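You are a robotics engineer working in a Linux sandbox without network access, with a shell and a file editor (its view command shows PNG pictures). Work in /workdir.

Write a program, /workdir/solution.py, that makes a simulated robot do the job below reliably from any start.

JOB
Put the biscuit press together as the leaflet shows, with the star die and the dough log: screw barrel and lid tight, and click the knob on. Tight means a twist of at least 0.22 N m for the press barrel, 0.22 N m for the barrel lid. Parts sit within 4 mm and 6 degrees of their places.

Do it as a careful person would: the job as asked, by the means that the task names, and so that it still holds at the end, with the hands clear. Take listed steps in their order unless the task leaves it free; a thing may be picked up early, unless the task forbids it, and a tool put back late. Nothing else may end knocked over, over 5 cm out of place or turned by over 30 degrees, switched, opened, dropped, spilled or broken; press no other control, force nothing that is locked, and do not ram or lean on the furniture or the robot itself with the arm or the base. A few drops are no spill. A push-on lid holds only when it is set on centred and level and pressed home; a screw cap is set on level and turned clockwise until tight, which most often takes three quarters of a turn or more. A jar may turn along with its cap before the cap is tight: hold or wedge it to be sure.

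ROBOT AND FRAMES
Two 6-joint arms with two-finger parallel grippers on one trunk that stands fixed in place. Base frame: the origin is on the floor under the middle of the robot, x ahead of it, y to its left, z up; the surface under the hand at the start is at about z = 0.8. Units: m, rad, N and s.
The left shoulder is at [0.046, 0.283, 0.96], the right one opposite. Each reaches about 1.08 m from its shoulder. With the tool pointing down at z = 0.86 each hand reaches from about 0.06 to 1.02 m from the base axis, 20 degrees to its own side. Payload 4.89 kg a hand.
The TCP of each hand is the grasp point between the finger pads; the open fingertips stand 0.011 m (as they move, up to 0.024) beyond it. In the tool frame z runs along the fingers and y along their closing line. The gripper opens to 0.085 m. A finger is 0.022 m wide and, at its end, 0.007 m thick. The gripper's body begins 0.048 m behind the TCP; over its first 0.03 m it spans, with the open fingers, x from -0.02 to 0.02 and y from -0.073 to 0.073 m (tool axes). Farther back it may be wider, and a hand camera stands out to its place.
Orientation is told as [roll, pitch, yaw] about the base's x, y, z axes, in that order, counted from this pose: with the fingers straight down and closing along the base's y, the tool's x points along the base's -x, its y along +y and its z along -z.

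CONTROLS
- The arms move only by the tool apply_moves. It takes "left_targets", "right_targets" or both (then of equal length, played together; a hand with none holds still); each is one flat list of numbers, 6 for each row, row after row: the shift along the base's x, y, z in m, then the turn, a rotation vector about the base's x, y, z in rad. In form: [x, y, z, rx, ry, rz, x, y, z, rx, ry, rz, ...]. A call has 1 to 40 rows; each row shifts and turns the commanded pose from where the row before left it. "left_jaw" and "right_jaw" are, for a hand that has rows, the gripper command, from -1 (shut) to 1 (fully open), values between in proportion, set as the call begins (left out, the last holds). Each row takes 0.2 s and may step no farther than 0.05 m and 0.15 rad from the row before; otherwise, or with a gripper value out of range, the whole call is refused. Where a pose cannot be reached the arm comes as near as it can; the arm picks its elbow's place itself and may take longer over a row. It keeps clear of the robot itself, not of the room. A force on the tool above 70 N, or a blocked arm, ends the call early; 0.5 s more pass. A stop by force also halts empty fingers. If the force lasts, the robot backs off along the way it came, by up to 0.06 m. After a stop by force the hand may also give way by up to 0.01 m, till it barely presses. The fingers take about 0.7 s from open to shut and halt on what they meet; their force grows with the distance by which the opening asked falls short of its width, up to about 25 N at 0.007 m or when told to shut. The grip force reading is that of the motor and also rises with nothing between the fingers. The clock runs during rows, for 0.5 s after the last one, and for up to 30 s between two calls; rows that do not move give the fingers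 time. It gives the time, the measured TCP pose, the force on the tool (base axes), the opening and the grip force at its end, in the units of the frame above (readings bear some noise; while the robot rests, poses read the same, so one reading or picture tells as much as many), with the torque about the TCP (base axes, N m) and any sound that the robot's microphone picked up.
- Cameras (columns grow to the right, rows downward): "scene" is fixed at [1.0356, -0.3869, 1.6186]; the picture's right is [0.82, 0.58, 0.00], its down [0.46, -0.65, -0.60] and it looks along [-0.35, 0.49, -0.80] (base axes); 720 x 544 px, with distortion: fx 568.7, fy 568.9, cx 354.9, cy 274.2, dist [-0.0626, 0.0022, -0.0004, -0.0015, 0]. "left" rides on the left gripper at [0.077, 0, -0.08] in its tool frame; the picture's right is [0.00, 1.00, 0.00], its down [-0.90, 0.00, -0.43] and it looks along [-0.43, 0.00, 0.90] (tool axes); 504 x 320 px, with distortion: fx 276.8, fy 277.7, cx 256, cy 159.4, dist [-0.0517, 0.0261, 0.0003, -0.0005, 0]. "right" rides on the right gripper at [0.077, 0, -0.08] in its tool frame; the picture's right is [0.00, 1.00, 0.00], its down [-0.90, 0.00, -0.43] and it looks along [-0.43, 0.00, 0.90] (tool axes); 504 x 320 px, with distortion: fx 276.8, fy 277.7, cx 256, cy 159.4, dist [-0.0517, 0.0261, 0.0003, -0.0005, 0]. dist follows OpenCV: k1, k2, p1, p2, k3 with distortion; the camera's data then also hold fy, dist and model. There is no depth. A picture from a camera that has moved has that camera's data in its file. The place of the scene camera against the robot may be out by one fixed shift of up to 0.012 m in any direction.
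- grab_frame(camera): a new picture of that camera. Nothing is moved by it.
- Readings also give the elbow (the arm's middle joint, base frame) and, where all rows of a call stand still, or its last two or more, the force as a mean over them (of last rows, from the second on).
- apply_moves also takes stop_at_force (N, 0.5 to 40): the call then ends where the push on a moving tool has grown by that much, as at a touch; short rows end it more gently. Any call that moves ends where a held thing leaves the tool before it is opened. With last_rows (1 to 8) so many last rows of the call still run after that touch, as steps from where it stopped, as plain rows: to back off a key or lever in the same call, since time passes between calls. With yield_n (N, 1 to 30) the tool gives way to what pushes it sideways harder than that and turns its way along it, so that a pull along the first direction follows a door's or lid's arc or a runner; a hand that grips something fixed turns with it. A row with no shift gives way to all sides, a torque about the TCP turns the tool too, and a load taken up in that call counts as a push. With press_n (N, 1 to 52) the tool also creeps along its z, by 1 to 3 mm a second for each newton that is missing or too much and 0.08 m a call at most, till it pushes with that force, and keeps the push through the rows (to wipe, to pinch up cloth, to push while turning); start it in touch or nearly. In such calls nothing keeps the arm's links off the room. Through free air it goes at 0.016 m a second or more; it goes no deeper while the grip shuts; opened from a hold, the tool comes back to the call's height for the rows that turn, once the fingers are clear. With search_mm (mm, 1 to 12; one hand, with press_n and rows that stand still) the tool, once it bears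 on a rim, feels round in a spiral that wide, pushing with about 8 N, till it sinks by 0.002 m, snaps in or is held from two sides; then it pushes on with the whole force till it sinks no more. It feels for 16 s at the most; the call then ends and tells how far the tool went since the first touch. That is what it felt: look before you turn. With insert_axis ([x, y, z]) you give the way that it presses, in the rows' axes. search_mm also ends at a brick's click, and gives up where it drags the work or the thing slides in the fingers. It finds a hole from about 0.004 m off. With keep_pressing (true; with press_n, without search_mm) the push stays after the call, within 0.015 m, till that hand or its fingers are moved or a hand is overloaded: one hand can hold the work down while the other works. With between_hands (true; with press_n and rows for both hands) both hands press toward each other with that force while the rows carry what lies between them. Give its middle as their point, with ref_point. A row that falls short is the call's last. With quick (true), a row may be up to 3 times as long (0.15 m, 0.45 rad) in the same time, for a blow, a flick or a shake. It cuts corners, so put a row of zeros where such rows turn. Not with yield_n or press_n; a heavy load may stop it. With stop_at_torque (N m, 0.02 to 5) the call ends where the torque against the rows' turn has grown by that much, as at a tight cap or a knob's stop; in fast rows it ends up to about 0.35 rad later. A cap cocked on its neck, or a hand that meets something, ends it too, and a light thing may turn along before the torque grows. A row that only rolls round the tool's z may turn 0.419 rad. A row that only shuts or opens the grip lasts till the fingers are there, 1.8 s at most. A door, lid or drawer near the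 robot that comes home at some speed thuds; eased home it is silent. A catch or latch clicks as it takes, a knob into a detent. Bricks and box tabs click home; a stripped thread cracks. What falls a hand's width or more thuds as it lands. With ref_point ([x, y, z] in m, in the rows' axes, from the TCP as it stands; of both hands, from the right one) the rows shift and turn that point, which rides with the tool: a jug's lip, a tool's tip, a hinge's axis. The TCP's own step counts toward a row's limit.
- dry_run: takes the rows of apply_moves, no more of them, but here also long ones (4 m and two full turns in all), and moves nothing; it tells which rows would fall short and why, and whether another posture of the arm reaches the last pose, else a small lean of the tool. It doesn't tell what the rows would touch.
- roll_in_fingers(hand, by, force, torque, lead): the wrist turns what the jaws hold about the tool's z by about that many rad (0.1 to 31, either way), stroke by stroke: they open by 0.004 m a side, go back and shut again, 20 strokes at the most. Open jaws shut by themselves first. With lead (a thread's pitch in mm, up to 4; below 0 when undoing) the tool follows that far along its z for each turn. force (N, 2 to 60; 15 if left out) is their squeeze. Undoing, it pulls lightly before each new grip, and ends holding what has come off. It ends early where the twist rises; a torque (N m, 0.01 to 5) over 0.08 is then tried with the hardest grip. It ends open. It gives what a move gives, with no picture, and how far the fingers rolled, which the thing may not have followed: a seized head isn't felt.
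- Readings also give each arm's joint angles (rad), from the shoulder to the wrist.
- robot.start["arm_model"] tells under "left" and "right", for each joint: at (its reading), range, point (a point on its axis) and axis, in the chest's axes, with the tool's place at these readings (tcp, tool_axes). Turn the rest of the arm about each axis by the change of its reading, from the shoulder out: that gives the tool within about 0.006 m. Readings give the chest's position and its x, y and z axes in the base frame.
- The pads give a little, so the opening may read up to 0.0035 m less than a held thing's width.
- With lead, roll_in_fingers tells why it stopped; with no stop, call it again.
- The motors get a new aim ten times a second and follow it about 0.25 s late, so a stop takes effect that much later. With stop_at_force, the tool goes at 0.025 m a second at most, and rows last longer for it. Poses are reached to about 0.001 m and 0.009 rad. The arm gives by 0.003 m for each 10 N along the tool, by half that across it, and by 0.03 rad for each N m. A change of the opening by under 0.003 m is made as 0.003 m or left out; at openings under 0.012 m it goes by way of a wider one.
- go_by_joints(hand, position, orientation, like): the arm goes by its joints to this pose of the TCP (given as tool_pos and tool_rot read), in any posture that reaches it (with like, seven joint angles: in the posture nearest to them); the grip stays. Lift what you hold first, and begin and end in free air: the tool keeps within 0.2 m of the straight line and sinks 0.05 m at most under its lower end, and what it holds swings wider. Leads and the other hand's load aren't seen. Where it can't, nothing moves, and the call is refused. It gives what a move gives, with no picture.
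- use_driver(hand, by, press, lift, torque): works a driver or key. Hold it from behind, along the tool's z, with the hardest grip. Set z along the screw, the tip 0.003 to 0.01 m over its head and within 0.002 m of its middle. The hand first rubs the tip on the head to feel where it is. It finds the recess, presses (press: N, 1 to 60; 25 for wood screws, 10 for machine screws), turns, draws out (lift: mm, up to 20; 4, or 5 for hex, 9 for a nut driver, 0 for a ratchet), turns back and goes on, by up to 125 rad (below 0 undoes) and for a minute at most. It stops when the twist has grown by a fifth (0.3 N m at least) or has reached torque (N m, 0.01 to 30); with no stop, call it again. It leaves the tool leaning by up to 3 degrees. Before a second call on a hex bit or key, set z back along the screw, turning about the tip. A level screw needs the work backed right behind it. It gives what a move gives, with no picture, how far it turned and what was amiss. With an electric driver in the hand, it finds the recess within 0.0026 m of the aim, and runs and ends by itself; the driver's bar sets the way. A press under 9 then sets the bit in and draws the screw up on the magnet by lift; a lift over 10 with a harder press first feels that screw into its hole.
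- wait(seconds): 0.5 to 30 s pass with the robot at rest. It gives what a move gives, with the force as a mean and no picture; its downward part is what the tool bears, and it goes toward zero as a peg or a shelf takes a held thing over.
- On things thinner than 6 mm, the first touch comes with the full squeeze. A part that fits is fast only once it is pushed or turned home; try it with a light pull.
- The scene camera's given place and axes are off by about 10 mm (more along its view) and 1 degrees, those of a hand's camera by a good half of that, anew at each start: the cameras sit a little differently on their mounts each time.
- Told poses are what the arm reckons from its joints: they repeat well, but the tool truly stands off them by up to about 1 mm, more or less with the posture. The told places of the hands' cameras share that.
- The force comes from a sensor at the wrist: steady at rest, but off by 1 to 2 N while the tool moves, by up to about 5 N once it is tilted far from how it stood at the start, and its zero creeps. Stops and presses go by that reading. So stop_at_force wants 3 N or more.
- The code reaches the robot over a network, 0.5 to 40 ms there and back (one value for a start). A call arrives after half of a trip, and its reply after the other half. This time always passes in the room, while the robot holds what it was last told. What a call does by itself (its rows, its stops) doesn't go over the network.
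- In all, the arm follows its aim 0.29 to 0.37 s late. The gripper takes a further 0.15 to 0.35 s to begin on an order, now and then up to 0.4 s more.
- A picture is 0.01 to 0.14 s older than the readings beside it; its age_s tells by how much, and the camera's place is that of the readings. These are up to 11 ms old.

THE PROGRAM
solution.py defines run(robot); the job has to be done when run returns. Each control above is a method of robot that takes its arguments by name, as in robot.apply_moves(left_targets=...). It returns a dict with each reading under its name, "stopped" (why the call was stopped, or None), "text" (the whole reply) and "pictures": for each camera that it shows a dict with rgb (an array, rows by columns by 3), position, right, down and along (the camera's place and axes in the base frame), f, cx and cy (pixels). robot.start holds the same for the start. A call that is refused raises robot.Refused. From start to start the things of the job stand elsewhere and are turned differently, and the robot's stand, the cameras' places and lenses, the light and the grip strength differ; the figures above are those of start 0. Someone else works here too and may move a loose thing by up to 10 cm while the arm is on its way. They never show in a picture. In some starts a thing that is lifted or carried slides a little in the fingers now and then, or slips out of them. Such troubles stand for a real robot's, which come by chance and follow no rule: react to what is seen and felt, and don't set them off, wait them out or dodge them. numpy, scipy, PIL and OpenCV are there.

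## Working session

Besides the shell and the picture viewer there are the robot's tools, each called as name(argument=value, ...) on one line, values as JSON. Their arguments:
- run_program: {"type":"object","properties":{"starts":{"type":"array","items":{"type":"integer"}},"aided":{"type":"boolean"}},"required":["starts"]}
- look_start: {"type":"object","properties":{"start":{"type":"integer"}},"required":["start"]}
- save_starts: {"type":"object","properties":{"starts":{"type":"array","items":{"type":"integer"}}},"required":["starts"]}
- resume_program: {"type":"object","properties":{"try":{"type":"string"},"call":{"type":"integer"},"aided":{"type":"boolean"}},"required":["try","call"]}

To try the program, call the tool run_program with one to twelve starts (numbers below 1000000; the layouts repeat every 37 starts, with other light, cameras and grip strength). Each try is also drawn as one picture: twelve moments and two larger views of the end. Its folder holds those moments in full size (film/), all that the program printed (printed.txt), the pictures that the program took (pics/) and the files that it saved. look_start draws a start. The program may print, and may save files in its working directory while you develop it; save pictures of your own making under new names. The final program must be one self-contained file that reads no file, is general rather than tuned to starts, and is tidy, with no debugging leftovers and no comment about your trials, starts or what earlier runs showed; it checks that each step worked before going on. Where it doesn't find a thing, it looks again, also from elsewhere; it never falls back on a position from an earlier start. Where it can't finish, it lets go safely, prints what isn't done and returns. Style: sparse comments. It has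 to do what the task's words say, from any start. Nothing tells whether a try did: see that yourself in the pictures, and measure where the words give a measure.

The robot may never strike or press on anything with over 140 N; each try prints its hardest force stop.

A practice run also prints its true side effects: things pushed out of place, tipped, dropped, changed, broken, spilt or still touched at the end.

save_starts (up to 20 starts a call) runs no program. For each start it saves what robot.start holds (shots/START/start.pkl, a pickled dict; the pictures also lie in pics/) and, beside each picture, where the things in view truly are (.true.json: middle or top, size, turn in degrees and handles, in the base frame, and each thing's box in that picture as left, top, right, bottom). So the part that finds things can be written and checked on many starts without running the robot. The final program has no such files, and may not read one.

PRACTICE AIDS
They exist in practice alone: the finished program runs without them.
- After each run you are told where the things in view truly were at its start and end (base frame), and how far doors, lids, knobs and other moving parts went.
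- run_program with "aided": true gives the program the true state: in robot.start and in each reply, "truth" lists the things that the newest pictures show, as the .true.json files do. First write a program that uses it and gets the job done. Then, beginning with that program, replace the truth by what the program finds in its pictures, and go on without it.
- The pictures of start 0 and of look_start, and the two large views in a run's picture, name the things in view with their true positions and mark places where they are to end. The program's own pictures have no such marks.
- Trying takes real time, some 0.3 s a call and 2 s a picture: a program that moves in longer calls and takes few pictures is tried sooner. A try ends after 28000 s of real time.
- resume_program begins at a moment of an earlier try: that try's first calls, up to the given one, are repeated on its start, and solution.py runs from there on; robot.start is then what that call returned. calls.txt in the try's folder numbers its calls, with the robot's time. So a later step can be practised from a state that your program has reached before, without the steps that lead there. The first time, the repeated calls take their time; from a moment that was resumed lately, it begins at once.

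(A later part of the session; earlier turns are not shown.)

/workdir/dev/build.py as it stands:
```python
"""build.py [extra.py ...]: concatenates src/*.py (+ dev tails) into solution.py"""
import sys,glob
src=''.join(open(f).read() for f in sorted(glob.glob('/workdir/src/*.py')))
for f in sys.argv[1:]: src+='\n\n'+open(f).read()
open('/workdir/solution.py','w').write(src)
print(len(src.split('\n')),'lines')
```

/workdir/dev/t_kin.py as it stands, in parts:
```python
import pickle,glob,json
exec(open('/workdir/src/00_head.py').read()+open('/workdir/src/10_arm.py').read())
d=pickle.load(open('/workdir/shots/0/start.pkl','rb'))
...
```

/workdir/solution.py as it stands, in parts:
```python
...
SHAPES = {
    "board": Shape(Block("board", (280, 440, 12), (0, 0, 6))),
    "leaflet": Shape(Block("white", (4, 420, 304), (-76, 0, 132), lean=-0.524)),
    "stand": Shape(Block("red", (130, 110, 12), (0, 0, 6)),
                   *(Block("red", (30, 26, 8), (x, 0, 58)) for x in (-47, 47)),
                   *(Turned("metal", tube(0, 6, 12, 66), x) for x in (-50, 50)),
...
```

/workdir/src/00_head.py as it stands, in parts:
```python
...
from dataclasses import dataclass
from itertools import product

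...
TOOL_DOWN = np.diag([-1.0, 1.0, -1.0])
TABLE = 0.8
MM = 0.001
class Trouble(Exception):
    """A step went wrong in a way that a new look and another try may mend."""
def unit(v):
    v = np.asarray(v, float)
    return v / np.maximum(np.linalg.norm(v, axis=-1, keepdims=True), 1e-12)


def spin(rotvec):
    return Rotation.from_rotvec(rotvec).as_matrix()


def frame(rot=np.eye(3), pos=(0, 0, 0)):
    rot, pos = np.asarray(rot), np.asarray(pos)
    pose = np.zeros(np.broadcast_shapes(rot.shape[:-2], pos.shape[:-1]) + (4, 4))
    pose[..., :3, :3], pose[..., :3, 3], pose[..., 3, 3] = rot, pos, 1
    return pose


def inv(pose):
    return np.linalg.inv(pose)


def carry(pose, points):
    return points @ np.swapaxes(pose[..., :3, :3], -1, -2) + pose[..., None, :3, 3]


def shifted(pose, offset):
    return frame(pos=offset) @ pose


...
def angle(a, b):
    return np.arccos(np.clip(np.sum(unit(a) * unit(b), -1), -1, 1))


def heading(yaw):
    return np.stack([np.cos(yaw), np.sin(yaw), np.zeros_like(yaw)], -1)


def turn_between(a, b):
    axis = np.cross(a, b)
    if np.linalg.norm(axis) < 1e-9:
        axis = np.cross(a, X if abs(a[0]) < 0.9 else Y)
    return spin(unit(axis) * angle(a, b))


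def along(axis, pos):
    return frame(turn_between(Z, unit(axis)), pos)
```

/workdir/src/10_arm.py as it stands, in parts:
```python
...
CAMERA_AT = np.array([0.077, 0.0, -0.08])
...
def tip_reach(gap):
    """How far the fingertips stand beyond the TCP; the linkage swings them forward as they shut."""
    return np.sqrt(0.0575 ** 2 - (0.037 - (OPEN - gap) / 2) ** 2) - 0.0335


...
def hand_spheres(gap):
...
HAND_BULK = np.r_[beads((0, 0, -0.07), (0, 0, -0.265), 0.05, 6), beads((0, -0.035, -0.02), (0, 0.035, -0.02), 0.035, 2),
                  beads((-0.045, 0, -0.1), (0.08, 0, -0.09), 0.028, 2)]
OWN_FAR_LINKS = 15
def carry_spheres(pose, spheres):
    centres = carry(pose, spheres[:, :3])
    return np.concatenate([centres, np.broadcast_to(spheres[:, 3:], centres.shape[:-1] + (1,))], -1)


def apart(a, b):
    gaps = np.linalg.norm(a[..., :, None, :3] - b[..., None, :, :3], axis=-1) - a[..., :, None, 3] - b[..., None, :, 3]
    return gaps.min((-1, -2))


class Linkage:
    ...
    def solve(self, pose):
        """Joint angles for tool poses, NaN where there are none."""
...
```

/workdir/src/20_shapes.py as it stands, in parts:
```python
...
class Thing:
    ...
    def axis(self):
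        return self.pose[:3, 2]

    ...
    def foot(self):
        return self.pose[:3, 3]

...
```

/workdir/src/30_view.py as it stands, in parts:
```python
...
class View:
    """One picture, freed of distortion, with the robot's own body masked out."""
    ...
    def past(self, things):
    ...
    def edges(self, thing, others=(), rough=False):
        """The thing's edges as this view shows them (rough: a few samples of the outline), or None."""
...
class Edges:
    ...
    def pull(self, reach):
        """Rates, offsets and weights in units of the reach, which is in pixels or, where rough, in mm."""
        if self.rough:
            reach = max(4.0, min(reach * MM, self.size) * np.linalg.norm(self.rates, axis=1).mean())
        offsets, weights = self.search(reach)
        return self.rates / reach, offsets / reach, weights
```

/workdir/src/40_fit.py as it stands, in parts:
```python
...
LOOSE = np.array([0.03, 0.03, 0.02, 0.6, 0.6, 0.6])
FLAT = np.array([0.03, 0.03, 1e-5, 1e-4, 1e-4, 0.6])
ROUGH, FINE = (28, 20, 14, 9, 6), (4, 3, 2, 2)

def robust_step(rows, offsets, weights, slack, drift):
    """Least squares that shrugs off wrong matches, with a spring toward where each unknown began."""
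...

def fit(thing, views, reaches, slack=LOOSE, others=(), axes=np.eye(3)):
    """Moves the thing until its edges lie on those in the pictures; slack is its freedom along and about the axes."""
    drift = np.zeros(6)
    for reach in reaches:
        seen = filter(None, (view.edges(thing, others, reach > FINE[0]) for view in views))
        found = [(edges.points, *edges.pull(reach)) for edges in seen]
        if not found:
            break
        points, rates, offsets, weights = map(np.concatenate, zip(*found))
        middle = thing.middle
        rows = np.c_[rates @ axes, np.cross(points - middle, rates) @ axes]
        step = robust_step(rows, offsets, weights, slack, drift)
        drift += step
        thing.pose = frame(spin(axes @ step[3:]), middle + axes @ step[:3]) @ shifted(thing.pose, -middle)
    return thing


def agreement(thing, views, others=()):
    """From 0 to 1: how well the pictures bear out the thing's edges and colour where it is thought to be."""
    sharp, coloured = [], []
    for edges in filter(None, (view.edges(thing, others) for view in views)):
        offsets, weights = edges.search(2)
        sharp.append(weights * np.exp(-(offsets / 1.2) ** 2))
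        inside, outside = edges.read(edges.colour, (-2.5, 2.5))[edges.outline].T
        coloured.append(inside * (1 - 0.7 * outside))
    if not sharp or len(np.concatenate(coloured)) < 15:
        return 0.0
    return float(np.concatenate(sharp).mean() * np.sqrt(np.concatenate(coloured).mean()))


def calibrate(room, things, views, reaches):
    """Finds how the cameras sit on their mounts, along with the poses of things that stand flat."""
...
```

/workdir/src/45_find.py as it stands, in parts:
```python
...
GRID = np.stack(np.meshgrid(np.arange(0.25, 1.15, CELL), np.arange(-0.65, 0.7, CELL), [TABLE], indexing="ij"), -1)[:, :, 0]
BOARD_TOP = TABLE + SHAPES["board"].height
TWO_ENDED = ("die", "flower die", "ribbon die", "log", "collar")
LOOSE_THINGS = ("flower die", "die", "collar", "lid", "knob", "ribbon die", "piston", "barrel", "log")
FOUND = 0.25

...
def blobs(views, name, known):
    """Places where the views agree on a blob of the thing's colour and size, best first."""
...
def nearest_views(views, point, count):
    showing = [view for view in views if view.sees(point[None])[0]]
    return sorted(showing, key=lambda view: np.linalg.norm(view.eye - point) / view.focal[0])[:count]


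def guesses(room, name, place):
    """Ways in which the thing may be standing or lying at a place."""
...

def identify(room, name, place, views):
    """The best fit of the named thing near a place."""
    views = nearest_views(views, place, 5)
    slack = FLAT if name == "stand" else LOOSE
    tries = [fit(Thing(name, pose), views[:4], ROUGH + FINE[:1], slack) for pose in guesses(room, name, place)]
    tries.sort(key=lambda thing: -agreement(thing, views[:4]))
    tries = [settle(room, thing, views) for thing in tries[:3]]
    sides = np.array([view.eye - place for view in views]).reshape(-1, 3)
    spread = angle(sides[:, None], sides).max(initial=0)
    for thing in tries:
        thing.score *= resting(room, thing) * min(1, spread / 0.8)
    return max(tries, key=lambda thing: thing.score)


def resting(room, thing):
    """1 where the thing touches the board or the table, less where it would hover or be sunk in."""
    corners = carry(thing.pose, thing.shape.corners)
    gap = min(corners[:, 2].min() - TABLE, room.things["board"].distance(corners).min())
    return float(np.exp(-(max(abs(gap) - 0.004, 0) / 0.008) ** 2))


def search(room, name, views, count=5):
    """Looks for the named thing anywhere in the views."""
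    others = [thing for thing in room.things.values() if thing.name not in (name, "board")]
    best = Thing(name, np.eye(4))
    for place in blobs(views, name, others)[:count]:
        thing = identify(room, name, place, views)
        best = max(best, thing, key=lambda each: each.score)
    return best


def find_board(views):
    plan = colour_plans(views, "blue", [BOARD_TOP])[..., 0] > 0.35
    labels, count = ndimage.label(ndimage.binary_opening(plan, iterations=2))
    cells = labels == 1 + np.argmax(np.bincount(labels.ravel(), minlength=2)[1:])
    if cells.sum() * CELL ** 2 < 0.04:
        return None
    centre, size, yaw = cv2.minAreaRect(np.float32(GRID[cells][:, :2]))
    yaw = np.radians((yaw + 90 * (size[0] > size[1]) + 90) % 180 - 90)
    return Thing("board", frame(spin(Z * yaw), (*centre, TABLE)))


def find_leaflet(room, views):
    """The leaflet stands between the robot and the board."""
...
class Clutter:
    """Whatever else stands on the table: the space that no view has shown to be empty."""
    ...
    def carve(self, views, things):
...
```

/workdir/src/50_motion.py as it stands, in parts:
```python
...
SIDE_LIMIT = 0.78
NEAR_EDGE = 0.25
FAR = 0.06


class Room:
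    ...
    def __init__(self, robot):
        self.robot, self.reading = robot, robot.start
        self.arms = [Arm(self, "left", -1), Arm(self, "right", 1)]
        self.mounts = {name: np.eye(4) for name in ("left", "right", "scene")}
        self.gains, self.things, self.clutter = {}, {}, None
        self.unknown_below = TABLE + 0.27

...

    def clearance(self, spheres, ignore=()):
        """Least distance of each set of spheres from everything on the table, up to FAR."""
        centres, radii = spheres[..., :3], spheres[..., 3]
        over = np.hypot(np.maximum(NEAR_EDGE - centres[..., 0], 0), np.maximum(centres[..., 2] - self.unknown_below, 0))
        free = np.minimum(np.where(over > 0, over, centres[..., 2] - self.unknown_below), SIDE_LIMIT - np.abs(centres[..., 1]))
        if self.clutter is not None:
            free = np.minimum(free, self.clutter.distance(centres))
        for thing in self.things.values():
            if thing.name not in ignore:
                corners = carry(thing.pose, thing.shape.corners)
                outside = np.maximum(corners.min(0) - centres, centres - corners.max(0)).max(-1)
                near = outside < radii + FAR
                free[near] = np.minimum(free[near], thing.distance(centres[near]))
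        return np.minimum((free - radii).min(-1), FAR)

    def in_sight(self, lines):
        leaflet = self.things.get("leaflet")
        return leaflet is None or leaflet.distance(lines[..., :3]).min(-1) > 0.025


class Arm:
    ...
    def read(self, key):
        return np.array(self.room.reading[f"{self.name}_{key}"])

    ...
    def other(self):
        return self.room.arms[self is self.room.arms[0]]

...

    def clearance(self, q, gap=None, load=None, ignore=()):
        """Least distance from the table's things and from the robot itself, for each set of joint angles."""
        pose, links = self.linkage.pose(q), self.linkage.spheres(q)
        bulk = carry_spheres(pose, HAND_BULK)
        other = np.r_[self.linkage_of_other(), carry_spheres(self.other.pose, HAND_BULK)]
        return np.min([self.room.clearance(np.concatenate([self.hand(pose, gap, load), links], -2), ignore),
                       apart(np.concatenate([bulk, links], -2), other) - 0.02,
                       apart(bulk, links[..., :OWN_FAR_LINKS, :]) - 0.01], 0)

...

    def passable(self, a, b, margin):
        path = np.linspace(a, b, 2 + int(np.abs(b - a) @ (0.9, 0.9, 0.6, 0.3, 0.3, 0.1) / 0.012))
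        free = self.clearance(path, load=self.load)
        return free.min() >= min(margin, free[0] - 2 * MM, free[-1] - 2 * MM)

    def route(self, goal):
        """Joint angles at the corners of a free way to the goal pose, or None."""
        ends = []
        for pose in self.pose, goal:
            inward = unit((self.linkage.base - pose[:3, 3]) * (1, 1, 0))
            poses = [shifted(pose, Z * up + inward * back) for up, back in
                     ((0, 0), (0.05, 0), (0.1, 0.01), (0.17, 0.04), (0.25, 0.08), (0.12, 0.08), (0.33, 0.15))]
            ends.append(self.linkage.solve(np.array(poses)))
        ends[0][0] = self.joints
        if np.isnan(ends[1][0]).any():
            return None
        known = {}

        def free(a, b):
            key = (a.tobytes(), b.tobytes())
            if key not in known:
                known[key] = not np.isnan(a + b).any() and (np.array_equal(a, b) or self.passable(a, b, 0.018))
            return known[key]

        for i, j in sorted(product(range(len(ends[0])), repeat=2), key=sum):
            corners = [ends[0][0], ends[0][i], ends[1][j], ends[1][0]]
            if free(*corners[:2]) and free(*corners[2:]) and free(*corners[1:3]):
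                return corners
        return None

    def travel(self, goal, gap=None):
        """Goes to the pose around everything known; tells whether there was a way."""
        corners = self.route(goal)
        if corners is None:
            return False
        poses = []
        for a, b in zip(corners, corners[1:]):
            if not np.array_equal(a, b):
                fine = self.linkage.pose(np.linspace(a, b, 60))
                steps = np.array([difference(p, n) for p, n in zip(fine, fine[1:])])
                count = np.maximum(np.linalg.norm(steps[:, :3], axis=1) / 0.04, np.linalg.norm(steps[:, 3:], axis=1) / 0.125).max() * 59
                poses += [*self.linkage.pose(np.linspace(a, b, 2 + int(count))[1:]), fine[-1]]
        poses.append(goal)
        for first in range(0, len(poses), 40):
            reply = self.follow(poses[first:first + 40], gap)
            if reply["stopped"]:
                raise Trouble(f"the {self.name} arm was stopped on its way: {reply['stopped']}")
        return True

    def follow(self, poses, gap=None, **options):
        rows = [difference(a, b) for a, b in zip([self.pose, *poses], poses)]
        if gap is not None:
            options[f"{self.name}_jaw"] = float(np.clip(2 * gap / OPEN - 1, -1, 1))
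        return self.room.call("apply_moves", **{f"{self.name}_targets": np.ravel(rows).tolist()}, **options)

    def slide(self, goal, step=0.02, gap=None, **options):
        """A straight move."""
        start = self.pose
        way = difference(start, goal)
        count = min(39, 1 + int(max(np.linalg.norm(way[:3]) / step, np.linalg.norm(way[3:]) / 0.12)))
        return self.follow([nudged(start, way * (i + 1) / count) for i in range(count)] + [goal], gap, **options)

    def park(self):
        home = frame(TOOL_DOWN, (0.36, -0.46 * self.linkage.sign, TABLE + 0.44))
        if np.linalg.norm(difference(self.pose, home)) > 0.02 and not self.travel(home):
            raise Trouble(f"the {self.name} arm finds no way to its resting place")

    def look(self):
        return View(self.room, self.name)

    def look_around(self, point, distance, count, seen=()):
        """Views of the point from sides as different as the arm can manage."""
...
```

```bash
cd /workdir
python3 - <<'E'
p='src/45_find.py'; s=open(p).read()
s=s.replace('''def identify(room, name, place, views):
    """The best fit of the named thing near a place."""
    views = nearest_views(views, place, 5)
    slack = FLAT if name == "stand" else LOOSE
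    tries = [fit(Thing(name, pose), views[:4], ROUGH + FINE[:1], slack) for pose in guesses(room, name, place)]
''','''def identify(room, name, place, views, hint=None):
    """The best fit of the named thing near a place."""
    views = nearest_views(views, place, 5)
    slack = FLAT if name == "stand" else LOOSE
    tries = [fit(Thing(name, pose), views[:4], ROUGH + FINE[:1], slack) for pose in guesses(room, name, place)]
    if hint is not None:
        tries.append(fit(Thing(name, hint), views, FINE[:2], slack, room.things.values()))
''')
a=s.index('def resting'); b=s.index('def find_board')
s=s[:a]+'''def resting(room, thing):
    """1 where the thing touches what bears it, less where it would hover or be sunk in."""
    corners = carry(thing.pose, thing.shape.corners)
    gap = min(corners[:, 2].min() - TABLE, *(other.distance(corners).min() for other in room.things.values()
                                             if other.name != thing.name))
    return float(np.exp(-(max(abs(gap) - 0.003, 0) / 0.005) ** 2))


def search(room, name, views):
    """Looks for the named thing anywhere in the views."""
    known = [thing for thing in room.things.values() if thing.name not in (name, "board")]
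    found = [identify(room, name, place, views) for place in blobs(views, name, known)[:2 if name == "stand" else 5]]
    for thing in found:
        if any(other.name == name and np.linalg.norm(other.middle - thing.middle) < 0.015 for other in room.mistaken):
            thing.score *= 0.6
    return max(found, key=lambda thing: thing.score, default=Thing(name, np.eye(4)))


'''+s[b:]
s=s.replace("FOUND = 0.25","FOUND = 0.2")
open(p,'w').write(s)

p='src/40_fit.py'; s=open(p).read()
a=s.index('def fit('); b=s.index('def agreement')
s=s[:a]+'''def fit(thing, views, reaches, slack=LOOSE, others=(), axes=np.eye(3), riders=()):
    """Moves the thing until its edges lie on those in the pictures; slack is its freedom along and about the axes."""
    drift = np.zeros(6)
    for reach in reaches:
        seen = filter(None, (view.edges(each, others, reach > FINE[0]) for view in views for each in (thing, *riders)))
        found = [(edges.points, *edges.pull(reach)) for edges in seen]
        if not found:
            break
        points, rates, offsets, weights = map(np.concatenate, zip(*found))
        middle = thing.middle
        step = robust_step(np.c_[rates @ axes, np.cross(points - middle, rates) @ axes], offsets, weights, slack, drift)
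        drift += step
        for each in thing, *riders:
            each.pose = frame(spin(axes @ step[3:]), middle + axes @ step[:3]) @ shifted(each.pose, -middle)
    return thing


'''+s[b:]
open(p,'w').write(s)

p='src/50_motion.py'; s=open(p).read()
s=s.replace("self.gains, self.things, self.clutter = {}, {}, None","self.gains, self.things, self.clutter = {}, {}, None\n        self.assembled, self.mistaken = [], []")
s=s.replace("self.unknown_below = TABLE + 0.27","self.unknown_below = TABLE + TALLEST_THING").replace("FAR = 0.06\n","FAR = 0.04\nTALLEST_THING = 0.27\n")
a=s.index('    def clearance(self, spheres'); b=s.index('    def in_sight')
s=s[:a]+'''    def clearance(self, spheres, ignore=(), snug=()):
        """Least distance of each set of spheres from everything, up to FAR. Fingertips may come nearer to what is snug."""
        centres, radii = spheres[..., :3], spheres[..., 3]
        allowance = (radii < 2.5 * MM) * 0.008
        height = centres[..., 2] - self.unknown_below + allowance * ("board" in snug)
        free = np.minimum(height, FAR + radii if self.clutter is None else self.clutter.distance(centres))
        free = np.minimum(np.maximum(free, NEAR_EDGE - centres[..., 0]), SIDE_LIMIT - np.abs(centres[..., 1]))
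        for thing in self.things.values():
            if thing.name not in ignore:
                corners = carry(thing.pose, thing.shape.corners)
                near = np.maximum(corners.min(0) - centres, centres - corners.max(0)).max(-1) < radii + FAR
                free[near] = np.minimum(free[near], thing.distance(centres[near]) + allowance[near] * (thing.name in snug))
        return np.minimum((free - radii).min(-1), FAR)

'''+s[b:]
a=s.index('    def clearance(self, q'); b=s.index('    def passable')
s=s[:a]+'''    def bulk(self, q):
        return np.concatenate([carry_spheres(self.linkage.pose(q), HAND_BULK), self.linkage.spheres(q)], -2)

    def clearance(self, q, gap=None, load=None, ignore=(), snug=()):
        """Least distance from the table's things and from the robot itself, for each set of joint angles."""
        bulk = self.bulk(q)
        hand, links = bulk[..., :len(HAND_BULK), :], bulk[..., len(HAND_BULK):, :]
        spheres = np.concatenate([self.hand(self.linkage.pose(q), gap, load), links], -2)
        return np.min([self.room.clearance(spheres, ignore, snug), self.other.distance(spheres, bulk),
                       apart(hand, links[..., :OWN_FAR_LINKS, :]) - 0.01], 0)

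    def distance(self, spheres, bulk):
        """How far the other arm is from this one; hand against hand is reckoned finely where they come close."""
        mine = self.bulk(self.joints)
        free = apart(bulk, mine) - 0.02
        close = free < FAR
        links = mine[len(HAND_BULK):]
        free[close] = np.minimum(apart(spheres[close], self.hand(self.pose)), apart(bulk[close], links) - 0.02)
        return free

'''+s[b:]
s=s.replace("    def passable(self, a, b, margin):","    def passable(self, a, b, gap):").replace("free = self.clearance(path, load=self.load)\n        return free.min() >= min(margin,","free = self.clearance(path, gap, self.load)\n        return free.min() >= min(0.018,")
s=s.replace("def route(self, goal):","def route(self, goal, gap):").replace("self.passable(a, b, 0.018)","self.passable(a, b, gap)").replace("corners = self.route(goal)","corners = self.route(goal, max(gap or 0, self.gap))")
s=s.replace('''    def park(self):''','''    def set_jaws(self, gap):
        return self.follow([self.pose] * 2, gap)

    def rise(self, height):
        if self.pose[2, 3] < height:
            self.slide(shifted(self.pose, Z * (height - self.pose[2, 3])), 0.03)

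    def park(self):''')
s=s.replace('''        return View(self.room, self.name)
''','''        view = View(self.room, self.name)
        if self.load:
            self.check_load(view)
            view.open = view.past([self.carried])
        return view

    @property
    def carried(self):
        return Thing(self.load.name, self.pose @ self.load.pose)

    def check_load(self, view):
        """Measures how the held thing lies in the fingers now."""
        name, others, axes = self.load.name, self.room.things.values(), self.pose[:3, :3]
        stayed = fit(self.carried, [view], FINE, HELD, others, axes)
        slid = [fit(Thing(name, shifted(self.carried.pose, -Z * sunk)), [view], reaches + FINE, SLID, others, axes)
                for sunk, reaches in ((0, ROUGH[3:]), (0.004, ()), (0.008, ROUGH[2:]))]
        for thing in stayed, *slid:
            thing.score = agreement(thing, [view], others) * (1.15 if thing is stayed else 1)
        best = max(stayed, *slid, key=lambda thing: thing.score)
        if name != "log" and abs(self.gap - GRIPS[name].width) > 0.005 or name == "log" and best.score < FOUND:
            self.load = None
            raise Trouble(f"the {name} is not in the fingers")
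        self.load = Thing(name, inv(self.pose) @ best.pose, best.score)
''')
open(p,'w').write(s)
p='src/40_fit.py'; s=open(p).read()
s=s.replace("ROUGH, FINE =","HELD = np.array([0.002, 0.001, 0.0004, 0.005, 0.01, 0.005])\nSLID = np.array([0.008, 0.001, 0.008, 0.02, 0.4, 0.02])\nROUGH, FINE =")
open(p,'w').write(s)
p='src/00_head.py'; s=open(p).read()
s=s.replace("from itertools","from functools import cache\nfrom itertools")
open(p,'w').write(s)
E
cat > src/60_grasp.py <<'E'


# ---------------------------------------------------------------- choosing grasps

@dataclass
class Grip:
    """Where a part may be pinched across its axis. Heights along the axis and depths in the fingers are in mm."""
    width: float
    band: tuple
    heights: tuple
    depths: tuple
    shifts: tuple = (0,)
    squeeze: float = 0.0


GRIPS = {
    "die": Grip(0.046, (0, 12), (6,), (-1, 1, 2.8), (-6, -3, 0, 3, 6)),
    "barrel": Grip(0.049, (27, 88), (50, 62, 74), (8, 16)),
    "log": Grip(0.039, (2, 48), (25, 33, 41), (6, 11), squeeze=0.0345),
    "piston": Grip(0.010, (12, 74), (24, 34, 46, 60), (2, 6, 12), (-4, 0, 4)),
    "lid": Grip(0.058, (0, 16), (8,), (0, 2.5, 5), (-6, -3, 0, 3, 6)),
    "collar": Grip(0.0235, (0, 16), (8,), (0, 2.5, 5), (-6, -3, 0, 3, 6)),
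    "knob": Grip(0.038, (16, 24.7), (20,), (2, 5, 8), (-4, 0, 4)),
}
SPINS = frame(spin(np.radians(np.arange(0, 360, 15))[:, None] * Z))


@dataclass
class Plan:
    cost: float = np.inf
    arm: Arm = None
    tool: np.ndarray = None
    opening: float = 0.0
    goal: np.ndarray = None


@cache
def holds(name):
    """Poses that the part may have in the hand, and what each costs."""
    grip, poses, costs = GRIPS[name], [], []
    tip, spheres = tip_reach(grip.width), hand_spheres(grip.width + 0.008)
    band = np.arange(*grip.band, 0.5)[:, None] * Z * MM
    for lean, height, depth, shift in product(np.radians(range(-170, 181, 10)), grip.heights, grip.depths, grip.shifts):
        rot = spin(Y * lean) @ TOOL_DOWN
        pose = frame(rot, (shift * MM, 0, tip - depth * MM) - rot[:, 2] * height * MM)
        x, _, z = carry(pose, band).T
        contact = np.sum((np.abs(x) < 0.01) & (z < tip - MM) & (z > tip - 0.035)) / 2
        if contact >= 3.5 and (Thing(name, pose).distance(spheres[:, :3]) - spheres[:, 3]).min() > 0.003:
            poses.append(pose)
            costs.append(5 / contact + 0.03 * abs(shift))
    return np.array(poses), np.array(costs)


def tool_poses(poses, hold):
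    """All the ways round in which the hand may hold a part that has one of these poses."""
    axes = np.reshape(poses, (-1, 4, 4))[:, :3, 2]
    level = unit(np.cross(Z, axes + X * 1e-6))
    parts = frame(np.stack([np.cross(level, axes), level, axes], -1), np.reshape(poses, (-1, 4, 4))[:, :3, 3])
    return (parts[:, None] @ SPINS).reshape(-1, 4, 4) @ inv(hold)


def awkwardness(tools, limit):
    tilt, slant = angle(tools[..., :3, 2], -Z), np.abs(tools[..., 2, 1])
    return np.where((tilt < limit) & (slant < 0.55), 2 * (tilt / limit) ** 2 + 3 * slant, np.inf)


def upward(tools):
    """The steepest way up that doesn't move the fingers along their closing line."""
    return unit(Z - tools[..., 2, 1, None] * tools[..., :3, 1])


def best_pose(arm, tools, limit, lift, gaps, ignore, snug):
    """The cheapest of these tool poses that can be come down to from a lift above, and its cost."""
    costs = awkwardness(tools, limit)
    tools, costs = tools[costs < np.inf], costs[costs < np.inf]
    q = np.array([arm.linkage.solve(shifted(tools, upward(tools) * lift * share)) for share in (0, 0.3, 0.65, 1, 1.2)])
    costs += 0.04 * np.abs(q[0, :, 5]) + 0.3 * np.maximum(0.7 - q[4, :, 2], 0) + np.maximum(0.5 - q[0, :, 4], 0)
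    costs[~(np.abs(np.diff(q, axis=0)).max((0, 2)) < 0.5)] = np.inf
    best, order = (np.inf, None), np.argsort(costs)
    for first in range(0, len(order), 24):
        batch = order[first:first + 24]
        batch = batch[costs[batch] < best[0]]
        free = np.full(len(batch), FAR)
        for level, gap in [(0, gaps[0]), (0, gaps[1]), (1, gaps[1]), (2, gaps[1]), (3, gaps[1])]:
            if len(batch):
                free = np.minimum(free, arm.clearance(q[level, batch], gap, None, ignore, snug))
                free[arm.clearance(q[level, batch], gap, None, ignore) < 0.8 * MM] = 0
                batch, free = batch[free > 0.0025], free[free > 0.0025]
        if len(batch):
            totals = costs[batch] + 0.012 / free
            best = min(best, (totals.min(), tools[batch[np.argmin(totals)]]), key=lambda pair: pair[0])
    return best


def hover_height(thing, tool):
    fingertips = carry(tool, np.array([(x, 0, tip_reach(0)) for x in (-0.011, 0.011)]))
    return max(carry(thing.pose, thing.shape.corners)[:, 2].max() - fingertips[:, 2].min(), 0.015) + 0.022


def set_down_pose(arm, name, hold, goals, limit, lift):
    width = GRIPS[name].width
    return best_pose(arm, tool_poses(goals, hold), limit, lift, (width, width + 0.012), [name],
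                     ["board", "stand", *arm.room.assembled])


def plan_move(room, thing, goals, limit, lift):
    """The best way for one hand to pick the thing up and give it one of the goal poses, tilted by limit at most."""
    ends = [thing.pose]
    if thing.name in TWO_ENDED and thing.axis[2] < 0.4:
        ends.append(along(-thing.axis, thing.foot + thing.axis * thing.shape.height))
    poses, costs = holds(thing.name)
    picks = [tool_poses(ends, hold) for hold in poses]
    least = np.array([awkwardness(tool_poses(goals[:1], hold), limit).min() for hold in poses])
    bounds = costs + least + [awkwardness(tools, 1.15).min() for tools in picks]
    best, width = Plan(), GRIPS[thing.name].width
    for index in np.argsort(bounds):
        for arm, play in product(room.arms, (0.016, 0.008)):
            extra = 0.008 / play
            if bounds[index] + extra + 0.6 >= best.cost:
                continue
            lift_off = hover_height(thing, picks[index][np.argmin(awkwardness(picks[index], 1.15))])
            pick, tool = best_pose(arm, picks[index], 1.15, lift_off, (width, width + play), [thing.name], ["board"])
            if costs[index] + pick + least[index] + extra + 0.3 < best.cost:
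                place, goal = set_down_pose(arm, thing.name, poses[index], goals, limit, lift)
                if costs[index] + pick + place + extra < best.cost:
                    best = Plan(costs[index] + pick + place + extra, arm, tool, width + play, goal @ poses[index])
    return best


def free_spots(room, name, margin, count=5):
    """Level places with room round them, near the press."""
    board, press = room.things["board"], room.things["stand"].foot
    points = GRID[::3, ::3].reshape(-1, 3)
    points = points[(np.linalg.norm(points - press, axis=1) < 0.32) & (points[:, 0] < board.foot[0] + 0.2)]
    inset = -np.max(np.abs(carry(inv(board.pose), points)[:, :2]) - board.shape.high[:2], 1)
    points[inset > 0, 2] = BOARD_TOP
    room_round = np.min([room.clutter.distance(points + Z * 0.02)]
                        + [np.minimum(thing.distance(points + Z * 0.01), thing.distance(points + Z * 0.05))
                           for thing in room.things.values() if thing.name not in (name, "board")], 0)
    reach = np.min([np.linalg.norm((points - arm.linkage.base)[:, :2], axis=1) for arm in room.arms], 0)
    value = np.minimum(room_round, 0.085) - 0.5 * np.maximum(reach - 0.78, 0) - 0.04 * (inset < 0)
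    value[(np.abs(inset) < margin + 0.008) | (room_round < margin + 0.012)] = -np.inf
    spots = []
    while len(spots) < count and value.max() > -np.inf:
        spots.append(points[np.argmax(value)])
        value[np.linalg.norm(points - spots[-1], axis=1) < 0.06] = -np.inf
    return spots


def upright_goals(room, name):
    return np.array([frame(pos=spot) for spot in free_spots(room, name, SHAPES[name].radius)])


def lying_goals(room, name):
    """Poses on its side with the top end toward either arm, from which the part can be stood up."""
    shape, goals = SHAPES[name], []
    tilt = np.radians({"barrel": 97, "piston": 104, "knob": 64}.get(name, 90))
    for spot, side in product(free_spots(room, name, shape.reach), (-1, 1)):
        pose = along(heading(side * 1.9) * np.sin(tilt) + Z * np.cos(tilt), (0, 0, 0))
        corners = carry(pose, shape.corners)
        goals.append(shifted(pose, spot - np.r_[corners.mean(0)[:2], corners[:, 2].min()]))
    return np.array(goals)
E
cat > src/70_job.py <<'E'


# ---------------------------------------------------------------- the job

@dataclass
class Step:
    """How a part goes on. Heights are those of its foot above the stand's, in mm."""
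    guides: tuple      # what shows the way, the nearest first
    clear: float       # above this it is free of the press
    entry: float       # here it meets its seat, bore or rod
    release: float     # here it is let go
    sure: float        # below this it has surely gone in
    final: float
    touch: bool = True
    screwed: bool = False


STEPS = {
    "die": Step(("stand",), 75, 75, 72.5, 73.7, 72),
    "barrel": Step(("stand",), 84, 75, 68, 71.5, 62, screwed=True),
    "log": Step(("barrel",), 150, 150, 122, 135, 84, touch=False),
    "piston": Step(("barrel",), 150, 150, 135.5, 140, 134, touch=False),
    "lid": Step(("piston", "barrel"), 209, 198, 145, 147.7, 139, screwed=True),
    "collar": Step(("piston", "lid"), 209, 209, 156, 170, 156),
    "knob": Step(("piston", "lid", "collar"), 209, 209, 199.5, 203, 198, touch=False),
}
HOVER = 0.014
FEELERS = [np.zeros(3), *(MM * heading(np.arange(6) * np.pi / 3)), *(2 * MM * heading(np.arange(10) * np.pi / 5))]
SIGHTED = np.array([0.003, 0.003, 0.001, 1e-4, 1e-4, 0.02])
TWIST = 0.32


def on_press(room, height):
    return frame(pos=room.things["stand"].foot + Z * height * MM)


def set_stand(room, stand):
    room.things["stand"] = stand
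    for name in room.assembled:
        room.things[name] = Thing(name, on_press(room, STEPS[name].final))


def look_over(room, offset, distance, count):
    board = room.things.get("board")
    centre = board.middle if board else np.array([0.7, 0, TABLE])
    views = []
    for arm in room.arms:
        views += arm.look_around(centre + np.multiply(offset, (1, -arm.linkage.sign, 1)), distance, count)
        arm.park()
    return views


def find_bearings(room):
    """From high up: finds the board and the leaflet, and calibrates the cameras on the board."""
    views = [View(room, "scene")]
    for offset in (-0.03, 0.1, 0), (0.05, 0.25, 0), (-0.1, 0.0, 0):
        board = find_board(views)
        room.things = {"board": board} if board else {}
        views += look_over(room, offset, 0.43, 2)
        board = find_board(views) or board
        if board:
            room.things = {"board": board}
            calibrate(room, [board], views, ROUGH + FINE)
            room.things["leaflet"] = find_leaflet(room, views)
            if min(agreement(board, views), room.things["leaflet"].score) > 0.3:
                return views
    raise Trouble("the board and the leaflet are not to be seen")


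def survey(room):
    """Forgets where everything is and finds it anew."""
    room.unknown_below, room.clutter = TABLE + TALLEST_THING, None
    for arm in room.arms:
        arm.park()
    views = find_bearings(room)
    stand = search(room, "stand", views)
    if stand.score > 0.7 * FOUND:
        set_stand(room, stand)
    if "stand" in room.things or not room.assembled:
        room.unknown_below = TABLE + Clutter.LEVELS[-1]
    held = [arm.load.name for arm in room.arms if arm.load]
    wanted = [name for name in ("stand", *LOOSE_THINGS) if name not in room.assembled + held]
    for offset in (0.02, 0.15, 0), (0.12, 0.27, 0), (-0.08, 0.05, 0):
        views += look_over(room, offset, 0.3, 3)
        calibrate(room, [room.things["board"]], views, FINE)
        for name in wanted:
            thing = search(room, name, views)
            if thing.score > FOUND:
                room.things[name] = thing
                if name == "stand":
                    calibrate(room, [room.things["board"], thing], views, FINE[1:])
                    set_stand(room, thing)
        wanted = [name for name in wanted if name not in room.things and name in ("stand", *STEPS)]
        if not wanted:
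            break
    if "stand" not in room.things:
        raise Trouble("the stand is not to be seen")
    flat = [thing for thing in room.things.values() if thing.axis[2] > 0.9999 and thing.name not in ("leaflet", *room.assembled)]
    calibrate(room, flat, views, FINE[1:])
    set_stand(room, room.things["stand"])
    room.unknown_below, room.clutter = TABLE, Clutter()
    room.clutter.carve(views, room.things.values())


def nearer_arm(room, point):
    arm = min(room.arms, key=lambda each: np.linalg.norm(each.linkage.base - point))
    arm.other.park()
    return arm


def locate(room, name):
    """A close look at a loose part, which follows it if it has been moved."""
    for _ in range(3):
        before = room.things.get(name)
        if before is None:
            break
        arm = nearer_arm(room, before.middle)
        views = arm.look_around(before.middle, 0.17, 3)
        thing = identify(room, name, before.middle, views, before.pose)
        if thing.score > 1.3 * FOUND and np.linalg.norm(thing.middle - before.middle) < 0.03:
            room.things[name] = thing
            room.clutter.carve(views, room.things.values())
            return thing
        room.mistaken.append(before)
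        thing = search(room, name, arm.look_around(before.middle, 0.28, 3))
        if thing.score < FOUND:
            break
        room.things[name] = thing
    raise Trouble(f"the {name} is not to be seen")


def sight(arm, hover, target, gap=None):
    """Two views of the target with the hand turned as it will work: from straight above, and from the hover pose."""
    aside = (target - carry(hover, CAMERA_AT[None])[0]) * (1, 1, 0)
    aside *= min(1, 0.075 / np.linalg.norm(aside))
    views = []
    for offset in aside + Z * 0.005, aside / 2 + Z * 0.01, Z * 0.03 - aside / 2:
        q = arm.linkage.solve(shifted(hover, offset))[None]
        if not np.isnan(q).any() and arm.clearance(q, gap, arm.load)[0] > 0.008 and arm.travel(shifted(hover, offset), gap):
            views.append(arm.look())
            break
    if not arm.travel(hover, gap):
        raise Trouble(f"the {arm.name} arm finds no way")
    return views + [arm.look()]


def approach(arm, goal, steps=3):
    """Comes down to a pose in stages, each of which takes out what the last one missed."""
    for left in range(steps - 1, -1, -1):
        if arm.slide(shifted(goal, upward(goal) * 1.5 * MM * left), 0.01, stop_at_force=6)["stopped"]:
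            return False
    return True


def pick(room, thing, plan):
    arm, name, others = plan.arm, thing.name, room.things.values()
    arm.other.park()
    lift = upward(plan.tool) * hover_height(thing, plan.tool)
    before = thing.middle
    views = sight(arm, shifted(plan.tool, lift), before, plan.opening)
    slack = SIGHTED if abs(thing.axis[2]) > 0.9999 else np.array([0.002] * 3 + [0.02] * 3)
    fit(thing, views, FINE, slack, others)
    if agreement(thing, views[-1:], others) < 0.4 * thing.score:
        raise Moved(f"the {name} is no longer where it was")
    tool = shifted(plan.tool, thing.middle - before)
    arm.slide(shifted(tool, lift * 0.7))
    if not approach(arm, tool, 2):
        raise Trouble(f"the fingers met something beside the {name}")
    views.append(arm.look())
    fit(thing, views, FINE, slack, others)
    if agreement(thing, views[-1:], others) < 0.3 * thing.score:
        arm.slide(shifted(tool, lift))
        raise Moved(f"the {name} is not between the fingers")
    hold = inv(arm.pose) @ thing.pose
    arm.set_jaws(GRIPS[name].squeeze)
    if abs(arm.gap - (GRIPS[name].squeeze or GRIPS[name].width)) > 0.004:
        arm.set_jaws(plan.opening)
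        raise Trouble(f"the fingers missed the {name}")
    hold = frame(turn_between(hold[:3, 2], hold[:3, 2] * (1, 0, 1)) @ hold[:3, :3], hold[:3, 3] * (1, 0, 1))
    arm.load = Thing(name, hold)
    del room.things[name]
    arm.slide(shifted(tool, lift), 0.01)
    arm.look()
    if name in TWO_ENDED and arm.load.axis @ (inv(plan.goal_tool) @ plan.goal)[:3, 2] < 0:
        arm.load.pose = along(-arm.load.axis, arm.load.foot + arm.load.axis * thing.shape.height)


def aim(arm, foot, axis=Z):
    """The tool pose, turned as little as may be, that gives the held part this foot and axis."""
    rot = turn_between(arm.carried.axis, axis) @ arm.pose[:3, :3]
    return frame(rot, foot - rot @ arm.load.foot)


def let_go(room, arm, lift):
    thing = room.things[arm.load.name] = arm.carried
    arm.load = None
    arm.set_jaws(GRIPS[thing.name].width + 0.012)
    arm.slide(shifted(arm.pose, upward(arm.pose) * lift), 0.015)
    return thing


def set_down(room, arm, goals):
    """Puts the held part on a free spot."""
    name = arm.load.name
    _, tool = set_down_pose(arm, name, arm.load.pose, goals, 1.45, 0.04)
    if tool is None or not arm.travel(shifted(tool, Z * 0.025)):
        raise Trouble(f"there is no place to put the {name} down")
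    goal = tool @ arm.load.pose
    arm.look()
    tool = aim(arm, goal[:3, 3], goal[:3, 2])
    arm.slide(shifted(tool, Z * 0.008))
    arm.slide(shifted(tool, -Z * 0.005), 0.001, stop_at_force=3)
    let_go(room, arm, hover_height(arm.carried, arm.pose))


def fetch(room, name):
    """Gets the part into a hand that can put it on the press, standing it up or moving it first if need be."""
    step = STEPS[name]
    for _ in range(6):
        thing = locate(room, name)
        for arm in room.arms:
            arm.park()
        goal = on_press(room, step.release)[None]
        plan = plan_move(room, thing, goal, 0.62, (step.clear - step.release) * MM + HOVER)
        spots = None
        for goals in upright_goals, lying_goals:
            if plan.cost > 9 and spots is None:
                poses = goals(room, name)
                detour = plan_move(room, thing, poses, 1.42, 0.04) if len(poses) else Plan()
                if detour.cost < plan.cost - 1:
                    plan, spots = detour, poses
        if plan.arm is None:
            raise Trouble(f"neither hand can get at the {name}")
        try:
            pick(room, thing, plan)
        except Moved:
            continue
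        if spots is None:
            return plan.arm
        set_down(room, plan.arm, spots)
    raise Trouble(f"the {name} can't be taken the right way up")


def insert(room, arm):
    """Lowers the held part into its place, feeling round for it if it catches."""
    name, step = arm.load.name, STEPS[arm.load.name]
    lift = (step.clear - step.release) * MM + HOVER
    _, tool = set_down_pose(arm, name, arm.load.pose, on_press(room, step.release)[None], 0.9, lift)
    if tool is None:
        raise Trouble(f"the {name} sits badly in the fingers")
    views = sight(arm, shifted(tool, Z * lift), on_press(room, step.entry)[:3, 3])
    guides = [Thing(guide, room.things[guide].pose) for guide in step.guides]
    blockers = [thing for thing in room.things.values() if thing.name not in step.guides] + guides
    fit(guides[0], views, FINE + FINE, SIGHTED, blockers, riders=guides[1:])
    base = guides[-1].foot - room.things[guides[-1].name].foot + room.things["stand"].foot
    if max(agreement(guide, views, blockers) for guide in guides) < 0.6 * FOUND:
        raise Trouble("the press is no longer where it was")
    mouth = base
    if guides[0].name == "piston":
        fit(guides[0], views, FINE[1:], np.array([0.001, 0.001, 1e-4, 0.005, 0.005, 1e-4]), blockers)
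        mouth = np.r_[(guides[0].foot + guides[0].axis * guides[0].shape.height)[:2], base[2]]
    for feeler in FEELERS:
        def at(height, over=mouth):
            return aim(arm, over + feeler + Z * height * MM)

        if approach(arm, at(step.entry + 2)) and not arm.slide(at(step.entry - 4), 0.0007, stop_at_force=3)["stopped"]:
            if step.entry - step.release > 10:
                approach(arm, at(step.release + 7, base), 2)
            arm.slide(at(step.release - 3 * step.touch, base), 0.001, stop_at_force=3)
        if (arm.carried.foot - base)[2] < step.sure * MM:
            arm.look()
            if (arm.carried.foot - base)[2] < step.sure * MM:
                let_go(room, arm, lift)
                return
        arm.slide(shifted(arm.pose, Z * 0.007), 0.004)
        arm.look()
    arm.slide(shifted(tool, Z * lift))
    raise Trouble(f"the {name} won't go in")
E
```

```text
(no output)
```

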